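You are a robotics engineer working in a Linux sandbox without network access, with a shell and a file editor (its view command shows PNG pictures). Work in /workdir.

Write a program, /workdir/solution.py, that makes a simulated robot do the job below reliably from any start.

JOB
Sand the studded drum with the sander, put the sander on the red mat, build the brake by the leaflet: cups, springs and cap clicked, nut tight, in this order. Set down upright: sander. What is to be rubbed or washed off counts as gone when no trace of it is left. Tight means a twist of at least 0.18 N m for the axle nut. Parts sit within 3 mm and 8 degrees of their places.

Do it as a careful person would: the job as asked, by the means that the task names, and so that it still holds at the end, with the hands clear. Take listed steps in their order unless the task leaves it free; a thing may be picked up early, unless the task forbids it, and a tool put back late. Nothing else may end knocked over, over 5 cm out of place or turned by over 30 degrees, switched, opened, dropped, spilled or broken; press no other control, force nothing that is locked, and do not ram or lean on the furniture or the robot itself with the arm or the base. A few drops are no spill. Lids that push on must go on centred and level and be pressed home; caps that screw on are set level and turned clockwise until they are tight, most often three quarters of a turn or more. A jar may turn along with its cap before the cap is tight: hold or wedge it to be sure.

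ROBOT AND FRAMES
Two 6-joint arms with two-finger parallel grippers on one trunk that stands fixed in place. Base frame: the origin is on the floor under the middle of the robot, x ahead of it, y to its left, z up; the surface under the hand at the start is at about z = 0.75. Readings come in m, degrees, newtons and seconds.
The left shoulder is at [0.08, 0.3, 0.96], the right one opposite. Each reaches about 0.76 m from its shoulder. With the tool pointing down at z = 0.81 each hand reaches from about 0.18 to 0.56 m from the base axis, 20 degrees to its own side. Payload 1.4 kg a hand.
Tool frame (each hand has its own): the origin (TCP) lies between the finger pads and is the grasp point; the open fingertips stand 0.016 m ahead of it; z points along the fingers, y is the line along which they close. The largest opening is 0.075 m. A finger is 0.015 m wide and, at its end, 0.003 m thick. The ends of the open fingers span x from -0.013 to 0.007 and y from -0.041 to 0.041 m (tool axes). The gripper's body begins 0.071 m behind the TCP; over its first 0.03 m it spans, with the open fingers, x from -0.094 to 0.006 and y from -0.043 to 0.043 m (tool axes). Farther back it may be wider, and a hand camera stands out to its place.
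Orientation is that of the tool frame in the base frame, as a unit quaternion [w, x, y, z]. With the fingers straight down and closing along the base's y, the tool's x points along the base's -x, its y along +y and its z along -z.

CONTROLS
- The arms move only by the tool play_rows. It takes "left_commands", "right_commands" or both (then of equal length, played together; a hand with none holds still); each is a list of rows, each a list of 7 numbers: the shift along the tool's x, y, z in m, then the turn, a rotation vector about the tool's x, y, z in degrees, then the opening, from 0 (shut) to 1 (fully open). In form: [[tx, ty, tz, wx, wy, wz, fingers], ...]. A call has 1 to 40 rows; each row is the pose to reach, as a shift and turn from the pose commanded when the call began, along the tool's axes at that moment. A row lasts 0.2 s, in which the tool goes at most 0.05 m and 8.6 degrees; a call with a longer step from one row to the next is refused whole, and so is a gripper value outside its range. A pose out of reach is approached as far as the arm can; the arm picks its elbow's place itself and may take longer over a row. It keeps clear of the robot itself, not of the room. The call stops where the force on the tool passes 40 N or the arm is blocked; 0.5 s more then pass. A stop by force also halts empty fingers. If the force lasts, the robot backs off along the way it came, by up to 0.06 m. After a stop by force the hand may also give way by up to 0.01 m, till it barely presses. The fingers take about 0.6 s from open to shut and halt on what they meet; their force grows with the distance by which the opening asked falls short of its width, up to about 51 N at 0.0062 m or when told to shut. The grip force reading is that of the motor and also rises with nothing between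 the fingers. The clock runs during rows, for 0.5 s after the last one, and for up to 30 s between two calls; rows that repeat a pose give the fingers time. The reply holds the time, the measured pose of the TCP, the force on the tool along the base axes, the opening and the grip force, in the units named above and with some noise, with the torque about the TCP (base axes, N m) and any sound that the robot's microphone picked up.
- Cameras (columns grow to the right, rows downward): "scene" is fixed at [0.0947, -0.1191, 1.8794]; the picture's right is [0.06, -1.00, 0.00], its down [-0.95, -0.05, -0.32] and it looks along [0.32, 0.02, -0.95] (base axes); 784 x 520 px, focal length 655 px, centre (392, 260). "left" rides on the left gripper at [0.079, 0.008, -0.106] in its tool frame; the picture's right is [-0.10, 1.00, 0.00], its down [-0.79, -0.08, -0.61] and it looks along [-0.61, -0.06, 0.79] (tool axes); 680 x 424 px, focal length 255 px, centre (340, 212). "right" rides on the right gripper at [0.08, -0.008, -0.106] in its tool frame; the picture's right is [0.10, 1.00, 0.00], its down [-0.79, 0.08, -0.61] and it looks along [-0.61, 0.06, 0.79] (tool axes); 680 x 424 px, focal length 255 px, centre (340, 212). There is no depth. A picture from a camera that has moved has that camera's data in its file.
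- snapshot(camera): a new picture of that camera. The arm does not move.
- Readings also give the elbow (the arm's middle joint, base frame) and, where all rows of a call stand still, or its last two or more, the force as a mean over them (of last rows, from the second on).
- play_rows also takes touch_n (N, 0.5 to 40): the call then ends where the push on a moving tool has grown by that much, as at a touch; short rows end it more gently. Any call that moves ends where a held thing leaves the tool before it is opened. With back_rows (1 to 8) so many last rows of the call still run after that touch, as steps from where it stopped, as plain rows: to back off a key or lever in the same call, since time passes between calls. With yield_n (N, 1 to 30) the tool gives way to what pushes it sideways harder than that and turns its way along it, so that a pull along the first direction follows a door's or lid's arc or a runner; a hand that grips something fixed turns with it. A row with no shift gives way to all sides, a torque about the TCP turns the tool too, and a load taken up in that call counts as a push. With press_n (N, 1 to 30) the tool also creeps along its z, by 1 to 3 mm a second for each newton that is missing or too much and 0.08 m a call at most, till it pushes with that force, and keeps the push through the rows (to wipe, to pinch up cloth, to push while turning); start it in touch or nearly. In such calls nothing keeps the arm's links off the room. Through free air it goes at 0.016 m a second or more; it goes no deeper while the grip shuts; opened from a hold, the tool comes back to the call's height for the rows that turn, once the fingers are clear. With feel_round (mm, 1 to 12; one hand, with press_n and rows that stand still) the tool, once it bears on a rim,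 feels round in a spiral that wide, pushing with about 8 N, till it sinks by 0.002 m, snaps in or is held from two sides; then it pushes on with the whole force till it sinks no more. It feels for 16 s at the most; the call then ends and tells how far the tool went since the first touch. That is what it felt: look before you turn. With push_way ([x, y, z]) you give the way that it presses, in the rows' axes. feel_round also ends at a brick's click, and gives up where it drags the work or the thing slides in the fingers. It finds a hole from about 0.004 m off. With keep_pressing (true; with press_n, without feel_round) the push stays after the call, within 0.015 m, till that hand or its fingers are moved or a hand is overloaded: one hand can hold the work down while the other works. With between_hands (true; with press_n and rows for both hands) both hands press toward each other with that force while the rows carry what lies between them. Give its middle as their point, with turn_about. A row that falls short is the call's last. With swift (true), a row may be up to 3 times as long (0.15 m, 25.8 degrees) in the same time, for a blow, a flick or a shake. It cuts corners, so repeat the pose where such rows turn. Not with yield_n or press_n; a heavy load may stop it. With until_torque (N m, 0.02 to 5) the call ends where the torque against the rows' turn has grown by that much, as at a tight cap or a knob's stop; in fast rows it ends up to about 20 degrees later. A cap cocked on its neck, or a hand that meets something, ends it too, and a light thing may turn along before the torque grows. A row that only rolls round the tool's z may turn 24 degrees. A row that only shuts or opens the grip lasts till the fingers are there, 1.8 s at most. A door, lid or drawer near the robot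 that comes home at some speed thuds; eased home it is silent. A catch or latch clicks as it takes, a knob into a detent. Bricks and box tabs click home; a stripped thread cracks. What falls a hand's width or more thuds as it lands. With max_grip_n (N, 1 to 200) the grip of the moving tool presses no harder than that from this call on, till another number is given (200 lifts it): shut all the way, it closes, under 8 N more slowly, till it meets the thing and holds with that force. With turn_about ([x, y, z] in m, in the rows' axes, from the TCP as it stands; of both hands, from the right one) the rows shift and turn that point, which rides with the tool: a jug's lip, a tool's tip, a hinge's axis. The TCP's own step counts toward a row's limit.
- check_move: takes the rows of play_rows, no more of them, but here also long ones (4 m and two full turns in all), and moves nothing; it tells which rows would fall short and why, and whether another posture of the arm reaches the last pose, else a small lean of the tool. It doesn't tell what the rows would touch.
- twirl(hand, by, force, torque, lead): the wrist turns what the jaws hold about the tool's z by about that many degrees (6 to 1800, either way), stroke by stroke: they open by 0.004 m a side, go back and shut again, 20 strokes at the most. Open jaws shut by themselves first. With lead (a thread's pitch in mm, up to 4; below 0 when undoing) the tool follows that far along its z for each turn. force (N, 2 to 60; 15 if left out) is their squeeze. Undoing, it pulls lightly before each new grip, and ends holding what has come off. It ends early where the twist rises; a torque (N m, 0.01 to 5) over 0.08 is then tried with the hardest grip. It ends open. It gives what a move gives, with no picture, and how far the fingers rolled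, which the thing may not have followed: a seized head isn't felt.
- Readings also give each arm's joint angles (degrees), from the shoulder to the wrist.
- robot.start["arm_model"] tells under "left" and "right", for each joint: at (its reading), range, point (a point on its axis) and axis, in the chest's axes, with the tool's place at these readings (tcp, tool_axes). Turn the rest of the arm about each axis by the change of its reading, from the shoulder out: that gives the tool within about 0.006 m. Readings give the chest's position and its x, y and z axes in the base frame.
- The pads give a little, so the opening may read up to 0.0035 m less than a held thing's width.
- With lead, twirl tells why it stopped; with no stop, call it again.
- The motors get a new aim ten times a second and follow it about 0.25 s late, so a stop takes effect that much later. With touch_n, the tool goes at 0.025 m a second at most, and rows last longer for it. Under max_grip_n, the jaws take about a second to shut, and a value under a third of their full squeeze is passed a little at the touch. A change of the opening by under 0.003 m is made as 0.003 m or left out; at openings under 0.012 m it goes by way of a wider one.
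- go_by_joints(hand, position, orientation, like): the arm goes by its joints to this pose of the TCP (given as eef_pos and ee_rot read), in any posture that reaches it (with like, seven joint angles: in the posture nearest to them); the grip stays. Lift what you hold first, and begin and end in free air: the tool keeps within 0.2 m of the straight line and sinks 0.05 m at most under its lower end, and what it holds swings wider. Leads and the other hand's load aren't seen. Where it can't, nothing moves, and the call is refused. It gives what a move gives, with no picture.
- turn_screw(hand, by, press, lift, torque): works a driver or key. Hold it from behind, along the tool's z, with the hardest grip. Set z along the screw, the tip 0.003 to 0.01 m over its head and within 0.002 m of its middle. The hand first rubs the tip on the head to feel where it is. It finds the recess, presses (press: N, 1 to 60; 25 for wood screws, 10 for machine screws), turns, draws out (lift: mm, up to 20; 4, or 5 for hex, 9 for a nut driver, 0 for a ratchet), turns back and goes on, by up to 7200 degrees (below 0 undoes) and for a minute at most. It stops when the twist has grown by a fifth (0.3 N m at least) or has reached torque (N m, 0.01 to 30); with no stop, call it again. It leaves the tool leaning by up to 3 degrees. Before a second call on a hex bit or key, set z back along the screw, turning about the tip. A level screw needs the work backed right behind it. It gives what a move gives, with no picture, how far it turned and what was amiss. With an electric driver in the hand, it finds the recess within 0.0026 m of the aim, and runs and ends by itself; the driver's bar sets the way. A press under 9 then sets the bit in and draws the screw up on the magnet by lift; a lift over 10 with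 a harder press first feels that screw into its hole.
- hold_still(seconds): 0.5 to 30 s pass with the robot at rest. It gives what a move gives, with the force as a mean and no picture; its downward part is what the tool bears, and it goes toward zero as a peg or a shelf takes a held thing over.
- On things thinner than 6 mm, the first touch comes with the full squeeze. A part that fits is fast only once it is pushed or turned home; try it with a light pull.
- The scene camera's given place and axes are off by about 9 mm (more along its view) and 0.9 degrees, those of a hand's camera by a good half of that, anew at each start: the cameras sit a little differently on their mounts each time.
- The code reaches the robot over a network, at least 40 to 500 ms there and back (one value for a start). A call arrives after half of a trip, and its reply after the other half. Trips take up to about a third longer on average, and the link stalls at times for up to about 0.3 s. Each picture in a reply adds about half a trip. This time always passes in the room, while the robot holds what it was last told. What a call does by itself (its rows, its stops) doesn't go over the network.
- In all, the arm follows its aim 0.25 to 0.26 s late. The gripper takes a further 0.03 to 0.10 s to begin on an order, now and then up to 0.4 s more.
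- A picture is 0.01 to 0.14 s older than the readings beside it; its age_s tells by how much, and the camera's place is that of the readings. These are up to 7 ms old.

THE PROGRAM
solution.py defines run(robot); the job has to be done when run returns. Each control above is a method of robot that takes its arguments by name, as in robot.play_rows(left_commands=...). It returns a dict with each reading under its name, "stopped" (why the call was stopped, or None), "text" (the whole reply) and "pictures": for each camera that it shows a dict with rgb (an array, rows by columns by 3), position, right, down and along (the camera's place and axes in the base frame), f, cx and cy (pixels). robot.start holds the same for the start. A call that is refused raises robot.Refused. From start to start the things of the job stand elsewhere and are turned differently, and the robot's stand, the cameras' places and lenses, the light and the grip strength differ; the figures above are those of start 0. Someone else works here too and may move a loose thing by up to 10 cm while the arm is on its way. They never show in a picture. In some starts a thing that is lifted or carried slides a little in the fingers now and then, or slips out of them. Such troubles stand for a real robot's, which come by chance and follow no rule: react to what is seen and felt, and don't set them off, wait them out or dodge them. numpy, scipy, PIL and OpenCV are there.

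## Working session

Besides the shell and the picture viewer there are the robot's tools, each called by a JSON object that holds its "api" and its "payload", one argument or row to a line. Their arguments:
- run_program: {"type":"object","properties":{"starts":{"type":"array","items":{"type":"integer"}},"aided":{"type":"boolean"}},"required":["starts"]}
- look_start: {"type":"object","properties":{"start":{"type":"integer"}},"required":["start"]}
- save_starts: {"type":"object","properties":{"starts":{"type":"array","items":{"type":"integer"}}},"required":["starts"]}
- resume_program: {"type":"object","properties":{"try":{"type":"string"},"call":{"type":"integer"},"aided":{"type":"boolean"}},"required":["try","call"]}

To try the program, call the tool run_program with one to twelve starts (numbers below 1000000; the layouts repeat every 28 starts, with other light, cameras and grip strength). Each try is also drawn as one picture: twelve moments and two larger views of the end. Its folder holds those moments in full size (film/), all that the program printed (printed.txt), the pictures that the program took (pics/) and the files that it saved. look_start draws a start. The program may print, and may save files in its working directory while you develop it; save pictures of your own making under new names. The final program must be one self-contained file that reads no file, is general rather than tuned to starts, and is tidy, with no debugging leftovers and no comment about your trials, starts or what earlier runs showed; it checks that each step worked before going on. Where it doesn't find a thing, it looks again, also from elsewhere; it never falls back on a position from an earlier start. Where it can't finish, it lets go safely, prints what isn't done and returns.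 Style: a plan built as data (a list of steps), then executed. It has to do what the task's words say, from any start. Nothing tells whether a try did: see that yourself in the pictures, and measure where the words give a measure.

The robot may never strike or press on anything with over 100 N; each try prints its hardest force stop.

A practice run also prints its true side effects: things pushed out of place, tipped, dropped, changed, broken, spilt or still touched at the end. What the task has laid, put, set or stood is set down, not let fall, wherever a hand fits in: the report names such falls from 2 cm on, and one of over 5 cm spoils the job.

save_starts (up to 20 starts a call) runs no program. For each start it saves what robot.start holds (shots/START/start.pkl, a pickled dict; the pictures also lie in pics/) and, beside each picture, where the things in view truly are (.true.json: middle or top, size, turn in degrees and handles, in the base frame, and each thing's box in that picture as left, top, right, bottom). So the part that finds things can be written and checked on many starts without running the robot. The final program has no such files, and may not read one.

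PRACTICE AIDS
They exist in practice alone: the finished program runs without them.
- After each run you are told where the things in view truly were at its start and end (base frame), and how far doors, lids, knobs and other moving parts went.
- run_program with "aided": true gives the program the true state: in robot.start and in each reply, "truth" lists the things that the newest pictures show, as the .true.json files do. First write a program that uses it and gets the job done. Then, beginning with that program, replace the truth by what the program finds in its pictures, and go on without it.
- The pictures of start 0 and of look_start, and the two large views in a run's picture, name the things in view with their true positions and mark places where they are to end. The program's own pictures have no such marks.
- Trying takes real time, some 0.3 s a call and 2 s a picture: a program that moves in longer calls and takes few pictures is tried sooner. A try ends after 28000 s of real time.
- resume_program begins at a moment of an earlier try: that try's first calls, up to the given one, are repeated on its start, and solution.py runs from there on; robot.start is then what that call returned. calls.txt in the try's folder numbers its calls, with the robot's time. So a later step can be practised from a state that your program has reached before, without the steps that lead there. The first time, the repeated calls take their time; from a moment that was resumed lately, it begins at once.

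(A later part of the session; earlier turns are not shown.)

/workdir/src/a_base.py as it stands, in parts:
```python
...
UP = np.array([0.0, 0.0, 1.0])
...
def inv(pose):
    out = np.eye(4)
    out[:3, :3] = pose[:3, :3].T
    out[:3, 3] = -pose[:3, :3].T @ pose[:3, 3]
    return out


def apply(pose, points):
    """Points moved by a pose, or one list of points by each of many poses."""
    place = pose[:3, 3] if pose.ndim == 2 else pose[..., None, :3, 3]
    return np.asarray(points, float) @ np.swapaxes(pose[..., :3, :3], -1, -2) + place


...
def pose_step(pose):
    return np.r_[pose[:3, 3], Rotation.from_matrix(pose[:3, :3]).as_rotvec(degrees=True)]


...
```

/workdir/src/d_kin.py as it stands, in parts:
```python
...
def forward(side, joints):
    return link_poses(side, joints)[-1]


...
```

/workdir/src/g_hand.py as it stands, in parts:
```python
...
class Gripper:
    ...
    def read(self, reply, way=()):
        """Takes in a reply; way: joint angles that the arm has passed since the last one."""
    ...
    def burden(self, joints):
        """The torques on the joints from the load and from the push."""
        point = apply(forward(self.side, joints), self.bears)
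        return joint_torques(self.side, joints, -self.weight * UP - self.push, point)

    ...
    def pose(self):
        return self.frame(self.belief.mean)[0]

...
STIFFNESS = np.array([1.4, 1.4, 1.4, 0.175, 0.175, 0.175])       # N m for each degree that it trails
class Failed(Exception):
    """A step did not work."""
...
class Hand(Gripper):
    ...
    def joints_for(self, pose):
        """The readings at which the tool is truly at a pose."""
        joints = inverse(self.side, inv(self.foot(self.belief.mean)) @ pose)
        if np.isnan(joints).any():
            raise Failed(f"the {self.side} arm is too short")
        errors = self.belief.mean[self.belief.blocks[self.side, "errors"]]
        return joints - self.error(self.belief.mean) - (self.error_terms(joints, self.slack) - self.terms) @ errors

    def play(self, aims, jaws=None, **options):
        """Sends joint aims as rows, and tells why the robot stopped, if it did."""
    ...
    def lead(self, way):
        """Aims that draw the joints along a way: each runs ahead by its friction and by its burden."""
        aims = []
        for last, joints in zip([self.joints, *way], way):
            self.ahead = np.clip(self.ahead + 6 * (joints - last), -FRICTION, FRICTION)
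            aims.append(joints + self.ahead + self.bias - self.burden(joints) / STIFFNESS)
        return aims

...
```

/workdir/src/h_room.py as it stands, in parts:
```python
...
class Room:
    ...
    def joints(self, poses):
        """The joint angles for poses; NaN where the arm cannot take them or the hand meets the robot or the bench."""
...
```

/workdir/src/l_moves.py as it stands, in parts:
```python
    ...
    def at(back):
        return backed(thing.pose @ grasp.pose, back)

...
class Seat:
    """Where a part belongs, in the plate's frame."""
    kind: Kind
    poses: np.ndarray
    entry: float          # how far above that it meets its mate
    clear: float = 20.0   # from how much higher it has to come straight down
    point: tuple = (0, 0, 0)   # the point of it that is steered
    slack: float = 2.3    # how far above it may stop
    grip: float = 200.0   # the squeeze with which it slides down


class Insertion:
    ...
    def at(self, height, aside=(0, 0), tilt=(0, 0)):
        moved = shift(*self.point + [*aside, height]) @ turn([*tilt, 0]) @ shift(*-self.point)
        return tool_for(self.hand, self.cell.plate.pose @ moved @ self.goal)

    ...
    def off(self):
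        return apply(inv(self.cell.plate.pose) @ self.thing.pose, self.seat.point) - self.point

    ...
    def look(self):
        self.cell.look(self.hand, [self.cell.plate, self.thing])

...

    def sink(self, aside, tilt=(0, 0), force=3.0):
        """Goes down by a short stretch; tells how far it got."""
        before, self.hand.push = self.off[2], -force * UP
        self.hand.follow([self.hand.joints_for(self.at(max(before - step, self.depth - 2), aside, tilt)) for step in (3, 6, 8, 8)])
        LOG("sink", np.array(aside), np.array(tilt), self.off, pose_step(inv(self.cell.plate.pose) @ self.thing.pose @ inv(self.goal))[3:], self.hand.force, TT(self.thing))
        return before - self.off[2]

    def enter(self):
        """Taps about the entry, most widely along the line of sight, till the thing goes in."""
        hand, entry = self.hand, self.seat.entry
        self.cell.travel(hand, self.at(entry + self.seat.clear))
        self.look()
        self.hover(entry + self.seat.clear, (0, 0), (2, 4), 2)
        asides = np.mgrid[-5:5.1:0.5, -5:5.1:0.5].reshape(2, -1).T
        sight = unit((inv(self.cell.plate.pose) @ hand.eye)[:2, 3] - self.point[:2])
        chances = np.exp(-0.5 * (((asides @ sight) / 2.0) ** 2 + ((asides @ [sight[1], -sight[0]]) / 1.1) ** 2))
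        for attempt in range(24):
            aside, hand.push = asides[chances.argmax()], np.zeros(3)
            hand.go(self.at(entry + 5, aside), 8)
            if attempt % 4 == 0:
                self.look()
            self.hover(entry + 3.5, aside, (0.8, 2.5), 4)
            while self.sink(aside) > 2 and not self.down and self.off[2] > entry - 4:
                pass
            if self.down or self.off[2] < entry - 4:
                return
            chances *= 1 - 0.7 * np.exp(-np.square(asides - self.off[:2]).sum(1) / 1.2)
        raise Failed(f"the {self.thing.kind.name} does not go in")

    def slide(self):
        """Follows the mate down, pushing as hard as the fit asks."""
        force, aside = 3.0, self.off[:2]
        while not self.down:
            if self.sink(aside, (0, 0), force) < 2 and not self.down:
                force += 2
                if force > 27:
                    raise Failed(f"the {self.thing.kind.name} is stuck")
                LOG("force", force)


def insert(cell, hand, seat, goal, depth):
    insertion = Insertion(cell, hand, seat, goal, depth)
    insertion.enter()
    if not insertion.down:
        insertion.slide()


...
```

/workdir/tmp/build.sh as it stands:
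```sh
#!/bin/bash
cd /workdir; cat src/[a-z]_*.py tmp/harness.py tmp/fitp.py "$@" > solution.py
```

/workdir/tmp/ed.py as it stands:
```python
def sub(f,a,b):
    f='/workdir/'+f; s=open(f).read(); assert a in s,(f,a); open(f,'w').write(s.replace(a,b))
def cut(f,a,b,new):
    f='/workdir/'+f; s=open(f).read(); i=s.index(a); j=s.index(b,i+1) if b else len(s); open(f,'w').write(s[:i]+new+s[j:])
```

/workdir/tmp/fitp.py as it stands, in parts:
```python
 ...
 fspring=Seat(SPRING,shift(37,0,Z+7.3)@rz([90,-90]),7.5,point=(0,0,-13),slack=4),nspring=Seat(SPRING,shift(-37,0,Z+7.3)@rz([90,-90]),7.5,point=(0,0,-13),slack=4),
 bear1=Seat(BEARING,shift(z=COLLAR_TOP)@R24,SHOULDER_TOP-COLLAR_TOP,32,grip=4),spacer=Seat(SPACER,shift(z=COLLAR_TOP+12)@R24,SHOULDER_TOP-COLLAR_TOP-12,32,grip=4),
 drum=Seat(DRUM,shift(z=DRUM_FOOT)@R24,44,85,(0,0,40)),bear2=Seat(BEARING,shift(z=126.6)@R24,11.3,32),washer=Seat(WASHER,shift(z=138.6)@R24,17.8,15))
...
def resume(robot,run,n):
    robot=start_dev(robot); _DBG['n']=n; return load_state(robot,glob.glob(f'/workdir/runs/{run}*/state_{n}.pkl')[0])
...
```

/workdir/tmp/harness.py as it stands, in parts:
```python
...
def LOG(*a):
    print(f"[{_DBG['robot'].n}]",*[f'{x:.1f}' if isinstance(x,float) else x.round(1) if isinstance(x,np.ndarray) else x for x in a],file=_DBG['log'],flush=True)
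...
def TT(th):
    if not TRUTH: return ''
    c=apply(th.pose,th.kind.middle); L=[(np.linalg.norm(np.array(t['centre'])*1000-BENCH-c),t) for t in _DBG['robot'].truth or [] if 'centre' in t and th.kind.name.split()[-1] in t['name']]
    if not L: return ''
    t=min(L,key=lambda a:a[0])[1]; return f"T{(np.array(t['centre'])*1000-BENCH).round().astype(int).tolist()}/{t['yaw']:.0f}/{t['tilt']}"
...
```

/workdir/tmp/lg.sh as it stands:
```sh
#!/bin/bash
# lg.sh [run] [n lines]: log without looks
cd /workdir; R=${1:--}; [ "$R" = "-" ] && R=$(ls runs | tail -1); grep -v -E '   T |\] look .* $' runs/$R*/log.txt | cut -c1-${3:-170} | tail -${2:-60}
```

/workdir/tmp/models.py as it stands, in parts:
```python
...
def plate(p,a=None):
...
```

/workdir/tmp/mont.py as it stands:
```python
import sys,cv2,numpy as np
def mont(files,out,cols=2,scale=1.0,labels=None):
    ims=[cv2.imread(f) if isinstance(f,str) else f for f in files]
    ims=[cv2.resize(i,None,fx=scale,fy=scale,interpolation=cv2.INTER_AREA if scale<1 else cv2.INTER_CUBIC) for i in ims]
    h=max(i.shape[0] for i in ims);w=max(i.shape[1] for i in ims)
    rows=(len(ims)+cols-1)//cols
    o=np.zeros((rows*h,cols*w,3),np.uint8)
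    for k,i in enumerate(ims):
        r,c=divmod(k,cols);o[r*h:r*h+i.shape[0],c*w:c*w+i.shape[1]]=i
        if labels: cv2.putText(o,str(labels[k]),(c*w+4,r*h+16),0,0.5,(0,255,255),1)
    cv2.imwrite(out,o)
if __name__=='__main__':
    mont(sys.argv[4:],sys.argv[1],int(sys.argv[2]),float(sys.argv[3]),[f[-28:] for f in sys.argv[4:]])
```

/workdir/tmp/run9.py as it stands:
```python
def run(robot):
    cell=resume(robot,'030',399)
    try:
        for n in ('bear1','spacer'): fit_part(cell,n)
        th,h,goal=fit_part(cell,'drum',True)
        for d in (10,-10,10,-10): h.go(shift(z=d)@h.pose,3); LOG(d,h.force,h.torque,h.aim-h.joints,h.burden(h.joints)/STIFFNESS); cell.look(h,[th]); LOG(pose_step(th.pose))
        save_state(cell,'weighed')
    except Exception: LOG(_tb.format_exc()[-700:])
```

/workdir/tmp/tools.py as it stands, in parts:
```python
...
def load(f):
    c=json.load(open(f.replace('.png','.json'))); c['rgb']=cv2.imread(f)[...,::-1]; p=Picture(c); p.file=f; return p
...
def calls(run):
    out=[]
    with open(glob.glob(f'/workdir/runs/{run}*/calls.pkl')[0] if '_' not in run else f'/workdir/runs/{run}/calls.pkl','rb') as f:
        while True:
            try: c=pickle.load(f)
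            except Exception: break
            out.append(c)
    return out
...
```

View /workdir/start0/pics/000_scene.png

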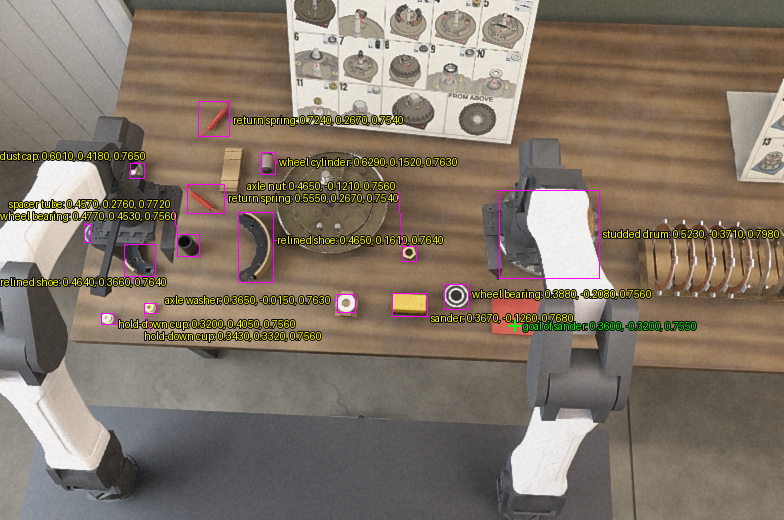

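```bash
cd /workdir && tmp/lg.sh 032 60 220; ls runs/032_start24; cat shots/24/pics/*scene.true.json | python -c "
import json,sys
for t in json.load(sys.stdin): print(t)" | cut -c1-220
```

```text
[0] route bearing -0.0 1 r0@[343 112  34]:0.0 r0@[544  70  70]:-0.0
[0] grasp [ -9.3  -0.2  19.3  -0.1 137.7  -0.2] 138.4 [ 0.5 -0.3 -1.7]
[0] saved bearing held 399
[9] sink [0. 0.] [0 0] [ 2.2  1.  61.5] [ 0.2 -0.4 -0.1] [-1.6 -1.3  3.4] T[545, 70, 139]/-46/2
[10] sink [2.2 1. ] [0 0] [ 2.6  1.5 60.1] [ 0.2 -0.3  0. ] [-0.5 -1.   8.3] T[545, 70, 138]/-45/1
[10] force 5.0
[11] sink [2.2 1. ] [0 0] [ 2.7  2.3 59.8] [ 0.3 -0.2  0.2] [-3.1 -1.2  9.9] T[545, 70, 138]/-45/1
[11] force 7.0
[12] sink [2.2 1. ] [0 0] [ 3.   2.1 59.8] [ 0.3 -0.3  0. ] [-1.9 -0.2 11.4] T[545, 70, 138]/-45/1
[12] force 9.0
[13] sink [2.2 1. ] [0 0] [ 2.8  1.2 56.9] [ 0.1 -0.2 -0.1] [-2.1 -0.7 12. ] T[545, 70, 136]/-45/1
[14] sink [2.2 1. ] [0 0] [ 2.6  2.3 55.3] [ 0.4 -0.3  0.1] [-0.1 -0.5 12.8] T[545, 70, 134]/-45/1
[14] force 11.0
[15] sink [2.2 1. ] [0 0] [ 2.6  1.6 53.4] [ 0.3 -0.3  0.1] [-1.5  0.6 12.5] T[545, 70, 133]/-45/1
[15] force 13.0
[16] sink [2.2 1. ] [0 0] [ 3.6  3.8 49. ] [ 0.7 -0.7  0.4] [-1.4 -2.2  2.9] T[545, 70, 122]/-45/1
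[17] sink [2.2 1. ] [0 0] [ 4.8  2.7 41.2] [ 0.7 -1.2  0.1] [-2.  -2.3  3.1] T[545, 70, 114]/-45/2
[18] sink [2.2 1. ] [0 0] [ 5.2  2.4 33.8] [ 0.6 -1.2 -0. ] [-1.3 -1.6  2.5] T[545, 70, 107]/-46/2
[19] sink [2.2 1. ] [0 0] [ 5.2  2.1 27.8] [ 0.6 -1.3 -0.1] [-1.3 -2.2  4. ] T[545, 70, 101]/-46/2
[20] sink [2.2 1. ] [0 0] [ 4.9  2.5 21.4] [ 0.6 -1.  -0.1] [-1.3 -0.3  3.6] T[545, 70, 95]/-46/1
[21] sink [2.2 1. ] [0 0] [ 5.1  2.1 14.4] [ 0.5 -1.1 -0.2] [-0.9 -1.   3. ] T[545, 70, 88]/-46/1
[22] sink [2.2 1. ] [0 0] [4.8 2.2 8. ] [ 0.5 -1.1 -0.2] [-1.6 -1.2  2.9] T[545, 70, 81]/-46/1
[23] sink [2.2 1. ] [0 0] [5.  2.4 4. ] [ 0.5 -1.1 -0.1] [-1.3 -1.5  3.4] T[545, 70, 77]/-46/1
[24] sink [2.2 1. ] [0 0] [4.8 2.7 3.9] [ 0.6 -1.2 -0. ] [-1.4 -1.8  2.8] T[545, 70, 77]/-45/1
[24] force 15.0
[25] sink [2.2 1. ] [0 0] [5.3 3.1 4.4] [ 0.8 -1.4 -0. ] [ 0.  -0.2  2.4] T[545, 70, 77]/-45/1
[25] force 17.0
[26] sink [2.2 1. ] [0 0] [5.9 3.3 4.9] [ 1.  -1.7 -0.1] [-3.  -2.9  3.7] T[545, 70, 77]/-46/1
[26] force 19.0
[27] sink [2.2 1. ] [0 0] [6.  3.9 5.5] [ 1.3 -2.  -0. ] [-2.9 -1.4  3.1] T[545, 70, 77]/-46/1
[27] force 21.0
[28] sink [2.2 1. ] [0 0] [6.8 4.5 6.5] [ 1.4 -2.  -0.1] [-3.1 -1.4  2.6] T[545, 70, 77]/-46/1
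[28] force 23.0
[29] sink [2.2 1. ] [0 0] [6.6 4.8 6.2] [ 1.6 -2.2 -0.1] [-6.9 -5.5  4.4] T[545, 70, 77]/-46/1
[29] force 25.0
[30] sink [2.2 1. ] [0 0] [6.9 5.6 7.1] [ 1.9 -2.4  0. ] [-4.2 -3.7  0.8] T[545, 70, 77]/-46/0
[30] force 27.0
[31] sink [2.2 1. ] [0 0] [7.7 6.3 8.1] [ 1.8 -2.2  0.1] [-6.  -5.   4.4] T[545, 70, 77]/-46/0
[31] Traceback (most recent call last):
  File "solution.py", line 1688, in run
    for n in ('bear1','spacer'): fit_part(cell,n)
                                 ~~~~~~~~^^^^^^^^
  File "solution.py", line 1676, in fit_part
    insert(cell,h,seat,goal,above); done=not K.touches
    ~~~~~~^^^^^^^^^^^^^^^^^^^^^^^^
  File "solution.py", line 1516, in insert
    insertion.slide()
    ~~~~~~~~~~~~~~~^^
  File "solution.py", line 1508, in slide
    raise Failed(f"the {self.thing.kind.name} is stuck")
<run_path>.Failed: the bearing is stuck

calls.pkl
calls.txt
film
film.png
log.txt
pics
printed.txt
solution.py
state_399.pkl
time_s
things
```

```bash
cd /workdir && tail -3 runs/030_start24/calls.txt | cut -c1-200; cat tmp/ed.py; tmp/e <<'EOF'
cut('src/l_moves.py','    def sink(self','    def enter(self','''    def sink(self, aside, force=3.0, step=8.0):
        """Goes down by a short stretch; a hard push is let up again at once. Tells how far it got."""
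        hand, before, aims = self.hand, self.off[2], []
        hand.bears = apply(inv(hand.pose) @ self.thing.pose, self.thing.kind.middle)
        for share, strength in zip((0.4, 0.75, 1, 1, 1), (force, force, force, 3, 3)[:4 + (force > 3)]):
            hand.push = -strength * UP
            aims += hand.lead([hand.joints_for(self.at(max(before - share * step, self.depth - 2), aside))])
        trouble = hand.play(aims, swift=force > 3)
        LOG("sink", np.array(aside), force, self.off, pose_step(inv(self.cell.plate.pose) @ self.thing.pose @ inv(self.goal))[3:], hand.force, TT(self.thing), (trouble or "")[:40])
        return before - self.off[2]

''')
cut('src/l_moves.py','    def slide(self','def insert(cell','''    def slide(self):
        """Follows the mate down, pushing as hard as the fit asks."""
        force, moved_at = 3.0, 3.0
        while force < 36:
            gain = self.sink(self.off[:2] * 0.6, force, 12.0)
            if gain > 1.5:
                moved_at = force
            if gain < 5:
                if self.off[2] < self.depth + 7 and gain <= 1.5 and force > moved_at:
                    self.look()
                    if self.down:
                        return
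                force += 3
        raise Failed(f"the {self.thing.kind.name} is stuck")


''')
sub('src/l_moves.py','''    grip: float = 200.0   # the squeeze with which it slides down
''','')
sub('tmp/fitp.py',',32,grip=4),spacer',',32),spacer')
sub('tmp/fitp.py',',32,grip=4),',',32),')
EOF
tmp/build.sh tmp/run9.py
```

```text
580 739.8 s play_rows
581 740.5 s play_rows
582 742.1 s play_rows
def sub(f,a,b):
    f='/workdir/'+f; s=open(f).read(); assert a in s,(f,a); open(f,'w').write(s.replace(a,b))
def cut(f,a,b,new):
    f='/workdir/'+f; s=open(f).read(); i=s.index(a); j=s.index(b,i+1) if b else len(s); open(f,'w').write(s[:i]+new+s[j:])
```

{"api": "resume_program", "payload": {
  "try": "runs/030_start24",
  "call": 399,
  "aided": true
}}

```text
start 24: the program ran to its end; ended at 664 s after 76 calls; force stops 0; side effects: br drum is still touched; picture: runs/033_start24/film.png
truly, at the start (base frame, m): sander middle [0.343, -0.138, 0.768], turned -103.0 degrees; studded drum middle [0.55, -0.166, 0.798], turned 51.0 degrees; red mat top [0.36, -0.27, 0.755], turned -90.0 degrees; wheel cylinder middle [0.366, 0.378, 0.763], turned 72.0 degrees; relined shoe middle [0.484, 0.415, 0.764], turned 77.0 degrees; wheel bearing middle [0.345, 0.108, 0.756], turned -36.0 degrees; relined shoe middle [0.422, 0.275, 0.764], turned -97.0 degrees; wheel bearing middle [0.406, 0.184, 0.756], turned 49.0 degrees; spacer tube middle [0.425, 0.061, 0.772], turned -174.0 degrees; axle washer middle [0.365, 0.035, 0.763], turned -90.0 degrees; hold-down cup middle [0.533, 0.488, 0.756], turned -8.0 degrees; hold-down cup middle [0.375, 0.44, 0.756], turned -128.0 degrees; return spring middle [0.653, 0.217, 0.754], turned -140.0 degrees; return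 spring middle [0.625, 0.376, 0.754], turned -17.0 degrees; axle nut middle [0.384, -0.025, 0.756], turned -144.0 degrees; dust cap middle [0.639, 0.47, 0.765], turned 4.0 degrees
truly, at the end (base frame, m): sander middle [0.343, -0.138, 0.768], turned -103.0 degrees; studded drum middle [0.545, -0.162, 0.798], turned 51.0 degrees; red mat top [0.36, -0.27, 0.755], turned -90.0 degrees; wheel cylinder middle [0.601, 0.07, 0.809], turned -89.0 degrees; relined shoe middle [0.544, 0.109, 0.809], turned 90.0 degrees; wheel bearing middle [0.545, 0.07, 0.827], turned -46.0 degrees; relined shoe middle [0.544, 0.031, 0.809], turned -90.0 degrees; wheel bearing middle [0.407, 0.184, 0.756], turned 50.0 degrees; spacer tube middle [0.545, 0.07, 0.855], turned 165.0 degrees; axle washer middle [0.365, 0.035, 0.763], turned -90.0 degrees; hold-down cup middle [0.545, 0.126, 0.817], turned -120.0 degrees; return spring middle [0.582, 0.07, 0.812], turned 88.0 degrees; axle nut middle [0.384, -0.025, 0.756], turned -144.0 degrees; dust cap middle [0.639, 0.47, 0.765], turned 4.0 degrees; cork-lined disc middle [0.455, -0.59, 0.819], turned 0.0 degrees; cork-lined disc middle [0.455, -0.56, 0.819], turned 0.0 degrees
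```

```bash
cd /workdir && tmp/lg.sh - 70 200; python tmp/ov.py - 2>/dev/null; true
```

```text
[0] route bearing -0.0 1 r0@[343 112  34]:0.0 r0@[544  70  70]:-0.0
[0] grasp [ -9.3  -0.2  19.3  -0.1 137.7  -0.2] 138.4 [ 0.5 -0.3 -1.7]
[0] saved bearing held 399
[9] sink [0. 0.] 3.0 [-0.8 -0.7 66.3] [-0.1  0.2 -0.1] [2.  1.6 4.1] T[543, 68, 144]/-46/1 
[10] sink [0. 0.] 3.0 [ 0.7  1.6 60.7] [ 0.4 -0.3  0.1] [-3.4 -2.1  4.1] T[545, 70, 140]/-45/2 
[11] sink [0.4 1. ] 3.0 [ 1.2  2.2 59.4] [ 0.4 -0.5 -0. ] [ 0.5 -1.9  8.2] T[545, 70, 139]/-46/2 
[12] sink [0.7 1.3] 6.0 [ 1.4  2.1 59.1] [ 0.5 -0.6  0.2] [-5.  -2.8  8.4] T[545, 70, 138]/-45/2 
[13] sink [0.8 1.3] 9.0 [ 2.2  2.  57.2] [ 0.4 -0.5 -0.1] [-1.2  0.1  9.1] T[545, 70, 136]/-46/2 
[14] sink [1.3 1.2] 12.0 [ 1.8  1.6 51.1] [ 0.8 -0.2  0.4] [-5.5 -2.7  5.5] T[545, 70, 130]/-45/2 
[15] sink [1.1 0.9] 12.0 [ 1.9  1.6 45.4] [ 0.6 -0.5  0.1] [-4.9 -3.   4.9] T[545, 70, 124]/-45/2 
[16] sink [1.2 1. ] 12.0 [ 0.7  3.  40.6] [ 0.4 -0.4  0. ] [-4.8 -4.5  5.1] T[545, 70, 119]/-46/2 
[17] sink [0.4 1.8] 15.0 [ 1.1  2.5 29. ] [ 0.4 -0.8  0.2] [1.  0.8 6.4] T[545, 70, 107]/-45/2 
[18] sink [0.7 1.5] 15.0 [ 1.2  2.9 18. ] [ 0.2  0.  -0.3] [-3.7 -2.8  6.5] T[545, 70, 96]/-46/1 
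[19] sink [0.7 1.7] 15.0 [1.3 1.6 7.3] [ 0.4 -0.1  0.4] [-1.5  0.   3. ] T[545, 70, 85]/-45/2 
[20] sink [0.8 1. ] 15.0 [1.6 1.9 1. ] [ 0.1 -0.6 -0.4] [ 1.5 -0.8  7.4] T[545, 70, 79]/-46/2 
[21] sink [1.  1.1] 15.0 [1.3 1.8 0.3] [ 0.3 -0.5  0.2] [-3.  -1.5  4. ] T[545, 70, 78]/-46/2 
[22] sink [0.8 1.1] 18.0 [ 1.9  1.2 -0.9] [-0.3  0.4 -0.2] [-2.5 -0.6  4.7] T[545, 70, 77]/-46/0 
[27] end [-0.6  0.3  0.6  0.6  0.  -0. ]
[27] saved bearing 426
[27] route spacer 0.3 24 l5@[425  61   0]:0.4 l5@[544  70  82]:-0.1
[36] took spacer left off [-1.6  0.5 -0.1 -0.1  0.2 -0.1] opening 26.0 [-0.1  1.1 -0.1]
[38] route spacer -0.1 1 l0@[422  62  33]:0.0 l0@[544  70  82]:-0.1
[38] grasp [ -3.8  -0.2  33.4  -0.1 137.5  -0.1] 138.3 [ 1.  -0.8 -2.8]
[38] saved spacer held 437
[47] sink [0. 0.] 3.0 [-1.1  0.6 39. ] [0.5 0.7 0.3] [ 2.5 -0.8  1.1] T[545, 70, 142]/165/0 
[48] sink [-0.7  0.4] 3.0 [-1.   1.  17.3] [ 0.5  0.3 -0.2] [ 1.9 -1.5  1.1] T[545, 70, 121]/164/0 
[49] sink [-0.6  0.6] 3.0 [-1.4  1.4  0.1] [0.2 0.7 0.1] [ 1.1 -1.1  4.6] T[545, 70, 105]/165/0 
[50] sink [-0.8  0.8] 3.0 [-0.4 -0.3  1.4] [-0.2 -0.3 -0.2] [ 2.1 -0.8  4.7] T[545, 70, 105]/164/1 
[51] sink [-0.2 -0.2] 6.0 [-0.8  0.2  1.1] [0.2 0.3 0. ] [-3.2  1.9  2.6] T[545, 70, 105]/165/0 
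[56] end [ 0.2 -0.2  0.8  0.1 -0.4  0. ]
[56] saved spacer 455
[56] route drum -0.1 1 l8@[ 550 -166    0]:-0.1 l8@[544  70  41]:-0.1
[66] took drum left off [ 1.   0.1 -0.3 -0.   0.2  0.2] opening 53.8 [-3.8  4.3  1.4]
[68] route drum -0.1 1 l0@[ 542 -161   -3]:0.0 l0@[544  70  41]:-0.1
[68] grasp [ -2.6  -0.1  86.1   0.2 121.9  -0. ] 121.7 [ 1.4 -1.1 -0.9]
[68] saved drum held 467
[69] 10 [ 2.6 -1.9 -0.3] [ 0.1  0.2 -0.2] [0. 0. 0. 0. 0. 0.] [ 0.   2.8  1.8  6.3  0.  -0.1]
[70] [ 541.5 -160.7   -2.9   -0.1   -0.2  -39. ]
[71] -10 [-2.8  3.  -1.8] [ 0.2  0.2 -0.1] [ 0.1 -0.6 -1.2 -7.9  0.4  0.3] [ 0.   2.8  1.8  6.4  0.  -0.1]
[72] [ 543.  -162.2   -0.6   -0.4   -0.6  -38.8]
[73] 10 [ 3.2 -2.5 -2.1] [ 0.2  0.2 -0.2] [0. 0. 0. 0. 0. 0.] [ 0.   2.8  1.8  6.3  0.  -0.1]
[74] [ 541.8 -161.1   -2.    -0.2   -0.3  -38.9]
[75] -10 [-3.5  4.  -0.1] [ 0.   0.2 -0.2] [-0.  -0.6 -1.2 -8.   0.3  0.3] [ 0.   2.8  1.8  6.4 -0.  -0.1]
[76] [ 542.9 -162.3   -0.4   -0.3   -0.6  -38.8]
[76] saved weighed 475
```

View /workdir/tmp/m1.png

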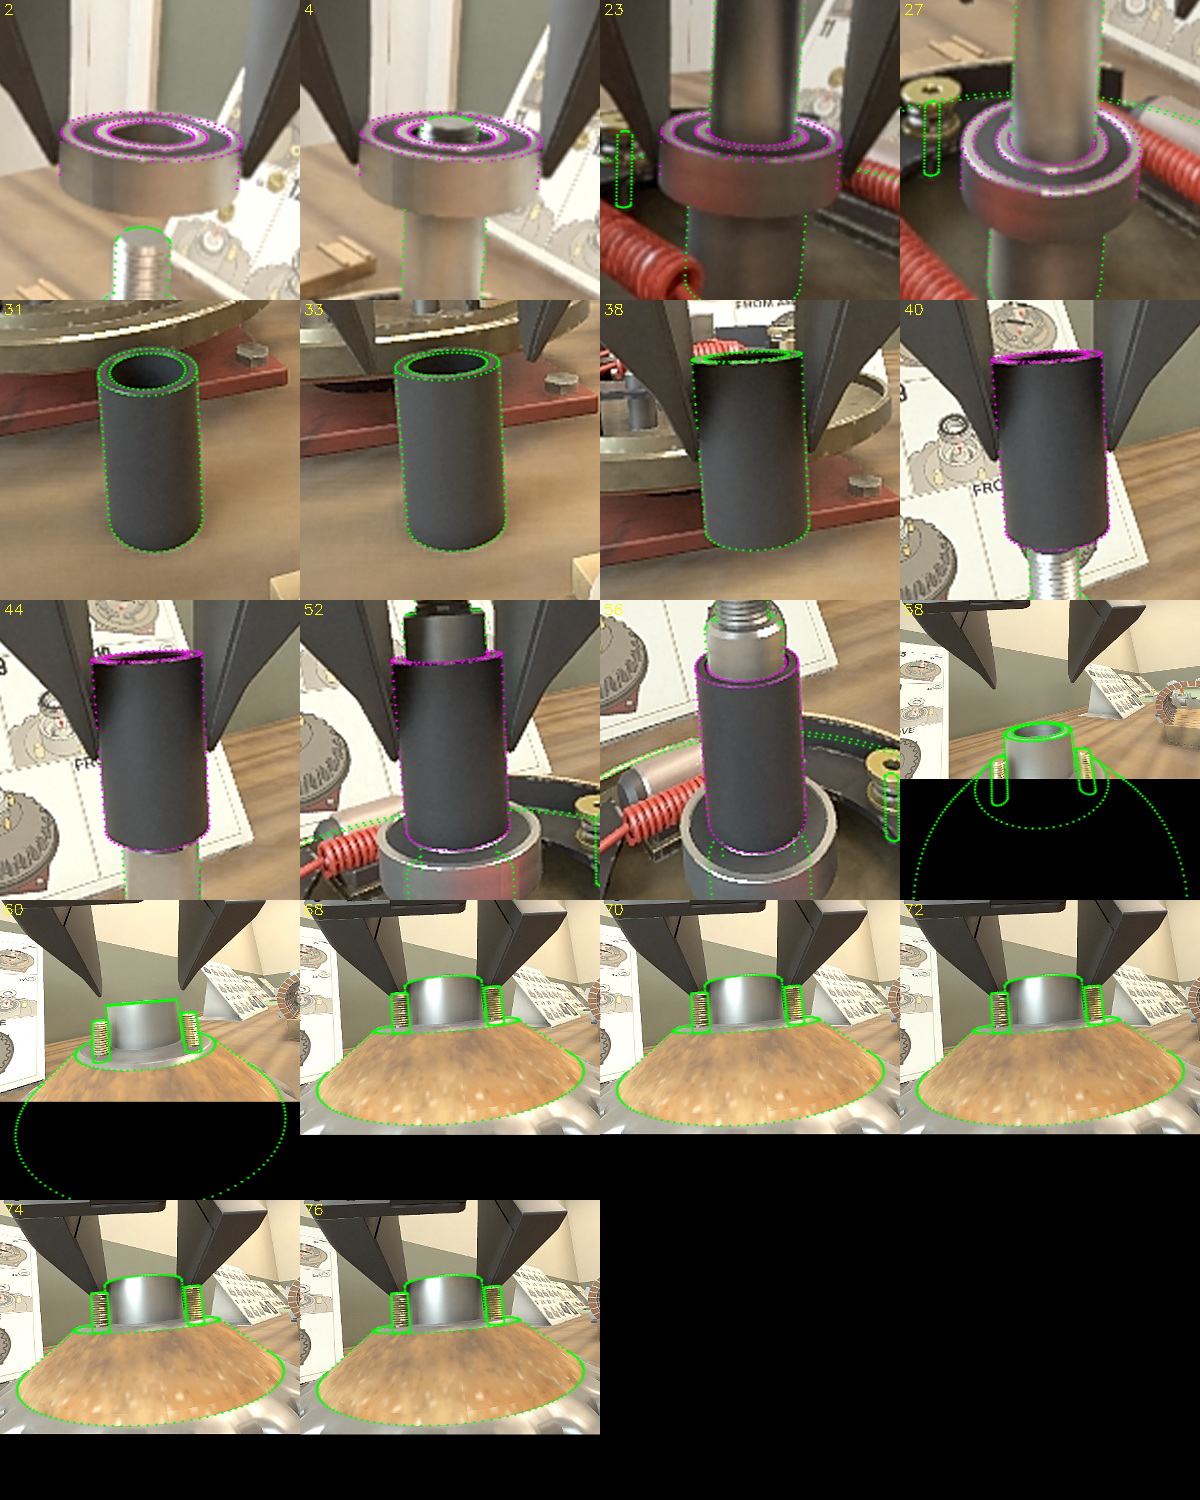

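```bash
cd /workdir && python - <<'EOF'
import sys; sys.path.insert(0,'tmp')
from tools import *
C=[c for c in calls('033') if c[0] not in('overlay','start')]
for k in (66,67,69,71):
    n,kw,r=C[k-1]; print(k,n,np.array(kw['left_commands'])[[0,-1]]*[1e3,1e3,1e3,1,1,1,1],len(kw['left_commands'])); print(r['text'][:700]); print()
EOF
```

```text
66 play_rows [[0. 0. 0. 0. 0. 0. 0.]
 [0. 0. 0. 0. 0. 0. 0.]] 1
clock: 653.5
left_eef_pos: [0.549, -0.1605, 0.8356]
left_ee_rot: [0.471, 0.291, 0.81, -0.192]
left_ft_force: [-3.8, 4.3, 1.4]
left_mean force: [-3.27, 3.8, 0.37]
left_wrist_torque: [0.01, -0.03, -0.03]
left_opening: 0.0538
left_grip_force: 60.2
left_joint angles: [43.4, 60.8, 0.0, 66.0, -7.9, 91.3, 3.1]
left_elbow: [0.242, 0.1279, 1.0892]
right_eef_pos: [0.2598, -0.5873, 0.9662]
right_ee_rot: [0.225, 0.455, 0.855, -0.102]
right_ft_force: [0.2, -0.3, 0.4]
right_mean force: [0.31, -0.39, 0.38]
right_wrist_torque: [0.0, 0.01, 0.05]
right_opening: 0.0458
right_grip_force: 0.1
right_joint angles: [-56.1, 0.5, 0.0, 109.1, 41.7, 88.2, 0.4]
right_elbow: [0.073, -0.3189, 1.2241]
left joints allow a t

67 play_rows [[ -35.8    -1.93   -6.59    0.2    -4.44   -0.18    0.  ]
 [-126.25   -6.95  -39.81    0.64  -13.33   -0.57    0.  ]] 5
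clock: 655.6
left_eef_pos: [0.5448, -0.1571, 0.8366]
left_ee_rot: [0.455, 0.294, 0.82, -0.186]
left_ft_force: [1.4, -1.1, -0.9]
left_wrist_torque: [0.07, 0.16, -0.09]
left_opening: 0.0538
left_grip_force: 59.8
left_joint angles: [43.4, 60.2, 0.0, 65.2, -4.2, 91.3, 3.3]
left_elbow: [0.241, 0.129, 1.091]
right_eef_pos: [0.2599, -0.5871, 0.9662]
right_ee_rot: [0.226, 0.454, 0.856, -0.101]
right_ft_force: [-0.1, -0.1, 0.3]
right_wrist_torque: [-0.03, -0.01, -0.01]
right_opening: 0.0458
right_grip_force: 0.1
right_joint angles: [-56.1, 0.5, 0.0, 109.1, 41.7, 88.1, 0.3]
right_elbow: [0.073, -0.3189, 1.2241]
left joints allow a turn about the tool's z of: [120.0, -110.0]
chest position: [-0.0, 0.0,

69 play_rows [[-29.71  -1.78  -4.3    0.11  -4.14  -0.24   0.  ]
 [-95.02  -5.69 -22.52   0.39 -12.42  -0.78   0.  ]] 6
clock: 658.1
left_eef_pos: [0.5446, -0.1562, 0.8367]
left_ee_rot: [0.452, 0.294, 0.822, -0.185]
left_ft_force: [2.6, -1.9, -0.3]
left_wrist_torque: [0.08, 0.15, -0.16]
left_opening: 0.0538
left_grip_force: 59.7
left_joint angles: [43.4, 60.1, 0.0, 65.0, -3.6, 91.3, 3.3]
left_elbow: [0.241, 0.129, 1.091]
right_eef_pos: [0.2602, -0.5869, 0.9662]
right_ee_rot: [0.226, 0.454, 0.856, -0.101]
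right_ft_force: [0.1, -0.7, -0.3]
right_wrist_torque: [-0.02, -0.03, 0.02]
right_opening: 0.0458
right_grip_force: 0.2
right_joint angles: [-56.0, 0.5, 0.0, 109.1, 41.7, 88.1, 0.4]
right_elbow: [0.073, -0.3189, 1.2241]
left joints allow a turn about the tool's z of: [120.0, -110.0]
chest position: [-0.0, 0.0,

71 play_rows [[-33.22  -2.2   -1.84   0.14  -5.55  -0.33   0.  ]
 [-52.64  -3.55  -0.11   0.26 -10.25  -0.67   0.  ]] 5
clock: 659.8
left_eef_pos: [0.5453, -0.1573, 0.838]
left_ee_rot: [0.455, 0.292, 0.82, -0.186]
left_ft_force: [-2.8, 3.0, -1.8]
left_wrist_torque: [0.18, 0.2, -0.12]
left_opening: 0.0538
left_grip_force: 59.8
left_joint angles: [43.4, 60.1, 0.0, 65.0, -4.0, 91.3, 3.4]
left_elbow: [0.241, 0.129, 1.0921]
right_eef_pos: [0.2599, -0.5871, 0.9662]
right_ee_rot: [0.226, 0.454, 0.856, -0.101]
right_ft_force: [-0.1, -0.7, 0.5]
right_wrist_torque: [-0.02, -0.02, 0.01]
right_opening: 0.0458
right_grip_force: 0.0
right_joint angles: [-56.1, 0.5, 0.0, 109.1, 41.7, 88.1, 0.4]
right_elbow: [0.073, -0.3189, 1.2241]
left joints allow a turn about the tool's z of: [120.0, -110.0]
chest position: [-0.0001, 0.0
```

```bash
cd /workdir && python - <<'EOF'
import sys; sys.path.insert(0,'tmp')
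from tools import *
C=[c for c in calls('033') if c[0] not in('overlay','start')]
for k in (67,69,71):
    n,kw,r=C[k-1]; print(k,r['stopped'],'|',r['text'][640:1200]); print()
EOF
```

```text
67 stopped in row 5 (left hand): the arm was blocked; the commanded pose is now the measured one | the tool's z of: [120.0, -110.0]
chest position: [-0.0, 0.0, 0.9599]
chest axes: [[1.0, 0.0, -0.0001], [0.0, 1.0, 0.0001], [0.0001, -0.0001, 1.0]]
stops so far: 4
stopped in row 5 (left hand): the arm was blocked; the commanded pose is now the measured one

69 stopped in row 6 (left hand): the arm was blocked; the commanded pose is now the measured one | the tool's z of: [120.0, -110.0]
chest position: [-0.0, 0.0, 0.9599]
chest axes: [[1.0, 0.0, -0.0001], [0.0, 1.0, 0.0001], [0.0001, -0.0001, 1.0]]
stops so far: 5
stopped in row 6 (left hand): the arm was blocked; the commanded pose is now the measured one

71 None | e tool's z of: [120.0, -110.0]
chest position: [-0.0001, 0.0, 0.9599]
chest axes: [[1.0, 0.0, 0.0], [0.0, 1.0, 0.0], [0.0, 0.0, 1.0]]
stops so far: 5
```

```bash
cd /workdir && cat > tmp/run10.py <<'EOF'
def run(robot):
    cell=resume(robot,'033',467)
    try:
        h=cell.hands[0]; th=h.held; q=h.joints.copy(); z0=h.pose[2,3]
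        for w in (2,4,6,7,8,9,10,11,12,13,14):
            h.weight=w; tr=h.play([q-h.burden(q)/STIFFNESS],swift=True)
            LOG(w,(tr or '')[:60],h.force,h.torque,h.aim-h.joints,h.pose[:3,3],np.linalg.norm((forward('left',h.aim)-forward('left',h.joints))[:3,3]),h.reply['clock'],TT(th))
            if h.pose[2,3]>z0+15: break
        r=cell.robot.hold_still(seconds=3); h.read(r); LOG(r['stopped'],r['left_mean force'],h.pose[:3,3])
        cell.look(h,[th]); LOG(pose_step(th.pose))
        tr=h.play([h.aim]*10); LOG(tr,h.force,h.pose[:3,3])
    except Exception: LOG(_tb.format_exc()[-700:])
EOF
tmp/build.sh tmp/run10.py
```

```text
(no output)
```

{"api": "resume_program", "payload": {
  "try": "runs/033_start24",
  "call": 467,
  "aided": true
}}

```text
start 24: the program ran to its end; ended at 676 s after 14 calls; force stops 0; side effects: br drum is still touched; picture: runs/034_start24/film.png
truly, at the start (base frame, m): sander middle [0.343, -0.138, 0.768], turned -103.0 degrees; studded drum middle [0.55, -0.166, 0.798], turned 51.0 degrees; red mat top [0.36, -0.27, 0.755], turned -90.0 degrees; wheel cylinder middle [0.366, 0.378, 0.763], turned 72.0 degrees; relined shoe middle [0.484, 0.415, 0.764], turned 77.0 degrees; wheel bearing middle [0.345, 0.108, 0.756], turned -36.0 degrees; relined shoe middle [0.422, 0.275, 0.764], turned -97.0 degrees; wheel bearing middle [0.406, 0.184, 0.756], turned 49.0 degrees; spacer tube middle [0.425, 0.061, 0.772], turned -174.0 degrees; axle washer middle [0.365, 0.035, 0.763], turned -90.0 degrees; hold-down cup middle [0.533, 0.488, 0.756], turned -8.0 degrees; hold-down cup middle [0.375, 0.44, 0.756], turned -128.0 degrees; return spring middle [0.653, 0.217, 0.754], turned -140.0 degrees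; return spring middle [0.625, 0.376, 0.754], turned -17.0 degrees; axle nut middle [0.384, -0.025, 0.756], turned -144.0 degrees; dust cap middle [0.639, 0.47, 0.765], turned 4.0 degrees
truly, at the end (base frame, m): sander middle [0.343, -0.138, 0.768], turned -103.0 degrees; studded drum middle [0.545, -0.162, 0.798], turned 51.0 degrees; red mat top [0.36, -0.27, 0.755], turned -90.0 degrees; wheel cylinder middle [0.601, 0.07, 0.809], turned -89.0 degrees; relined shoe middle [0.544, 0.109, 0.809], turned 90.0 degrees; wheel bearing middle [0.545, 0.07, 0.827], turned -46.0 degrees; relined shoe middle [0.544, 0.031, 0.809], turned -90.0 degrees; wheel bearing middle [0.407, 0.184, 0.756], turned 50.0 degrees; spacer tube middle [0.545, 0.07, 0.855], turned 165.0 degrees; axle washer middle [0.365, 0.035, 0.763], turned -90.0 degrees; hold-down cup middle [0.545, 0.126, 0.817], turned -120.0 degrees; return spring middle [0.582, 0.07, 0.812], turned 88.0 degrees; axle nut middle [0.384, -0.025, 0.756], turned -144.0 degrees; dust cap middle [0.639, 0.47, 0.765], turned 4.0 degrees; cork-lined disc middle [0.455, -0.59, 0.819], turned 0.0 degrees; cork-lined disc middle [0.455, -0.56, 0.819], turned 0.0 degrees
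```

```bash
cd /workdir && tmp/lg.sh - 70 200
```

```text
[1] 2  [-0.3 -1.1 -3.8] [-0.1 -0.   0.1] [-0.  -0.9 -0.4 -2.2 -0.2  0. ] [ 540.9 -160.1   86.4] 23.0 656.4 T[546, -163, 48]/51/0
[2] 4  [-1.1  1.  -4.6] [-0.2 -0.1  0. ] [ 0.1 -1.8 -1.1 -4.1  0.   0. ] [ 540.9 -160.4   85.9] 46.6 657.3 T[546, -163, 48]/51/0
[3] 6  [ 3.9 -3.1 -6.4] [0.1 0.  0. ] [ 0.1 -2.6 -1.8 -6.  -0.1 -0. ] [ 541.1 -160.2   86.8] 69.2 658.1 T[546, -163, 48]/51/0
[4] 7 stopped in row 1 (left hand): the arm was blocked; the comma [ 0.9 -1.6 -0.9] [ 0.   0.2 -0.1] [0. 0. 0. 0. 0. 0.] [ 539.9 -159.3   83.3] 0.0 659.3 T[546, -163, 48]/51/0
[5] 8 stopped in row 1 (left hand): the arm was blocked; the comma [ 1.2  0.  -0.4] [ 0.   0.1 -0.1] [0. 0. 0. 0. 0. 0.] [ 539.8 -159.4   82.8] 0.0 660.6 T[546, -163, 48]/51/0
[6] 9 stopped in row 1 (left hand): the arm was blocked; the comma [ 0.7 -0.8 -1.2] [ 0.1  0.1 -0.1] [0. 0. 0. 0. 0. 0.] [ 539.9 -159.    82.2] 0.0 661.9 T[546, -163, 48]/51/0
[7] 10 stopped in row 1 (left hand): the arm was blocked; the comma [ 1.   0.2 -0.8] [ 0.1  0.1 -0.2] [0. 0. 0. 0. 0. 0.] [ 539.7 -158.9   81.7] 0.0 663.1 T[546, -163, 48]/51/0
[8] 11 stopped in row 2 (left hand): the arm was blocked; the comma [ 1.7 -0.5 -1.7] [ 0.2  0.1 -0.1] [0. 0. 0. 0. 0. 0.] [ 539.5 -158.6   81.1] 0.0 664.6 T[546, -163, 48]/51/0
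[9] 12 stopped in row 2 (left hand): the arm was blocked; the comma [ 0.9 -1.  -2.3] [ 0.2  0.  -0. ] [0. 0. 0. 0. 0. 0.] [ 539.3 -158.4   80.7] 0.0 666.3 T[546, -163, 48]/51/0
[10] 13 stopped in row 2 (left hand): the arm was blocked; the comma [-2.5  1.4 -4.8] [ 0. -0.  0.] [0. 0. 0. 0. 0. 0.] [ 539.  -158.    80.4] 0.0 667.7 T[546, -163, 48]/51/0
[11] 14 stopped in row 2 (left hand): the arm was blocked; the comma [ 1.7 -1.5 -1.5] [ 0.1  0.1 -0.1] [0. 0. 0. 0. 0. 0.] [ 538.4 -157.6   79.6] 0.0 669.2 T[545, -162, 48]/51/0
[12] None [2.56, -2.36, -1.64] [ 538.5 -157.6   79.3]
[13] [ 540.3 -158.9   -6.8    0.     0.2  -38.9]
[14] None [ 1.6 -2.8 -0.9] [ 538.5 -157.6   79.4]
```

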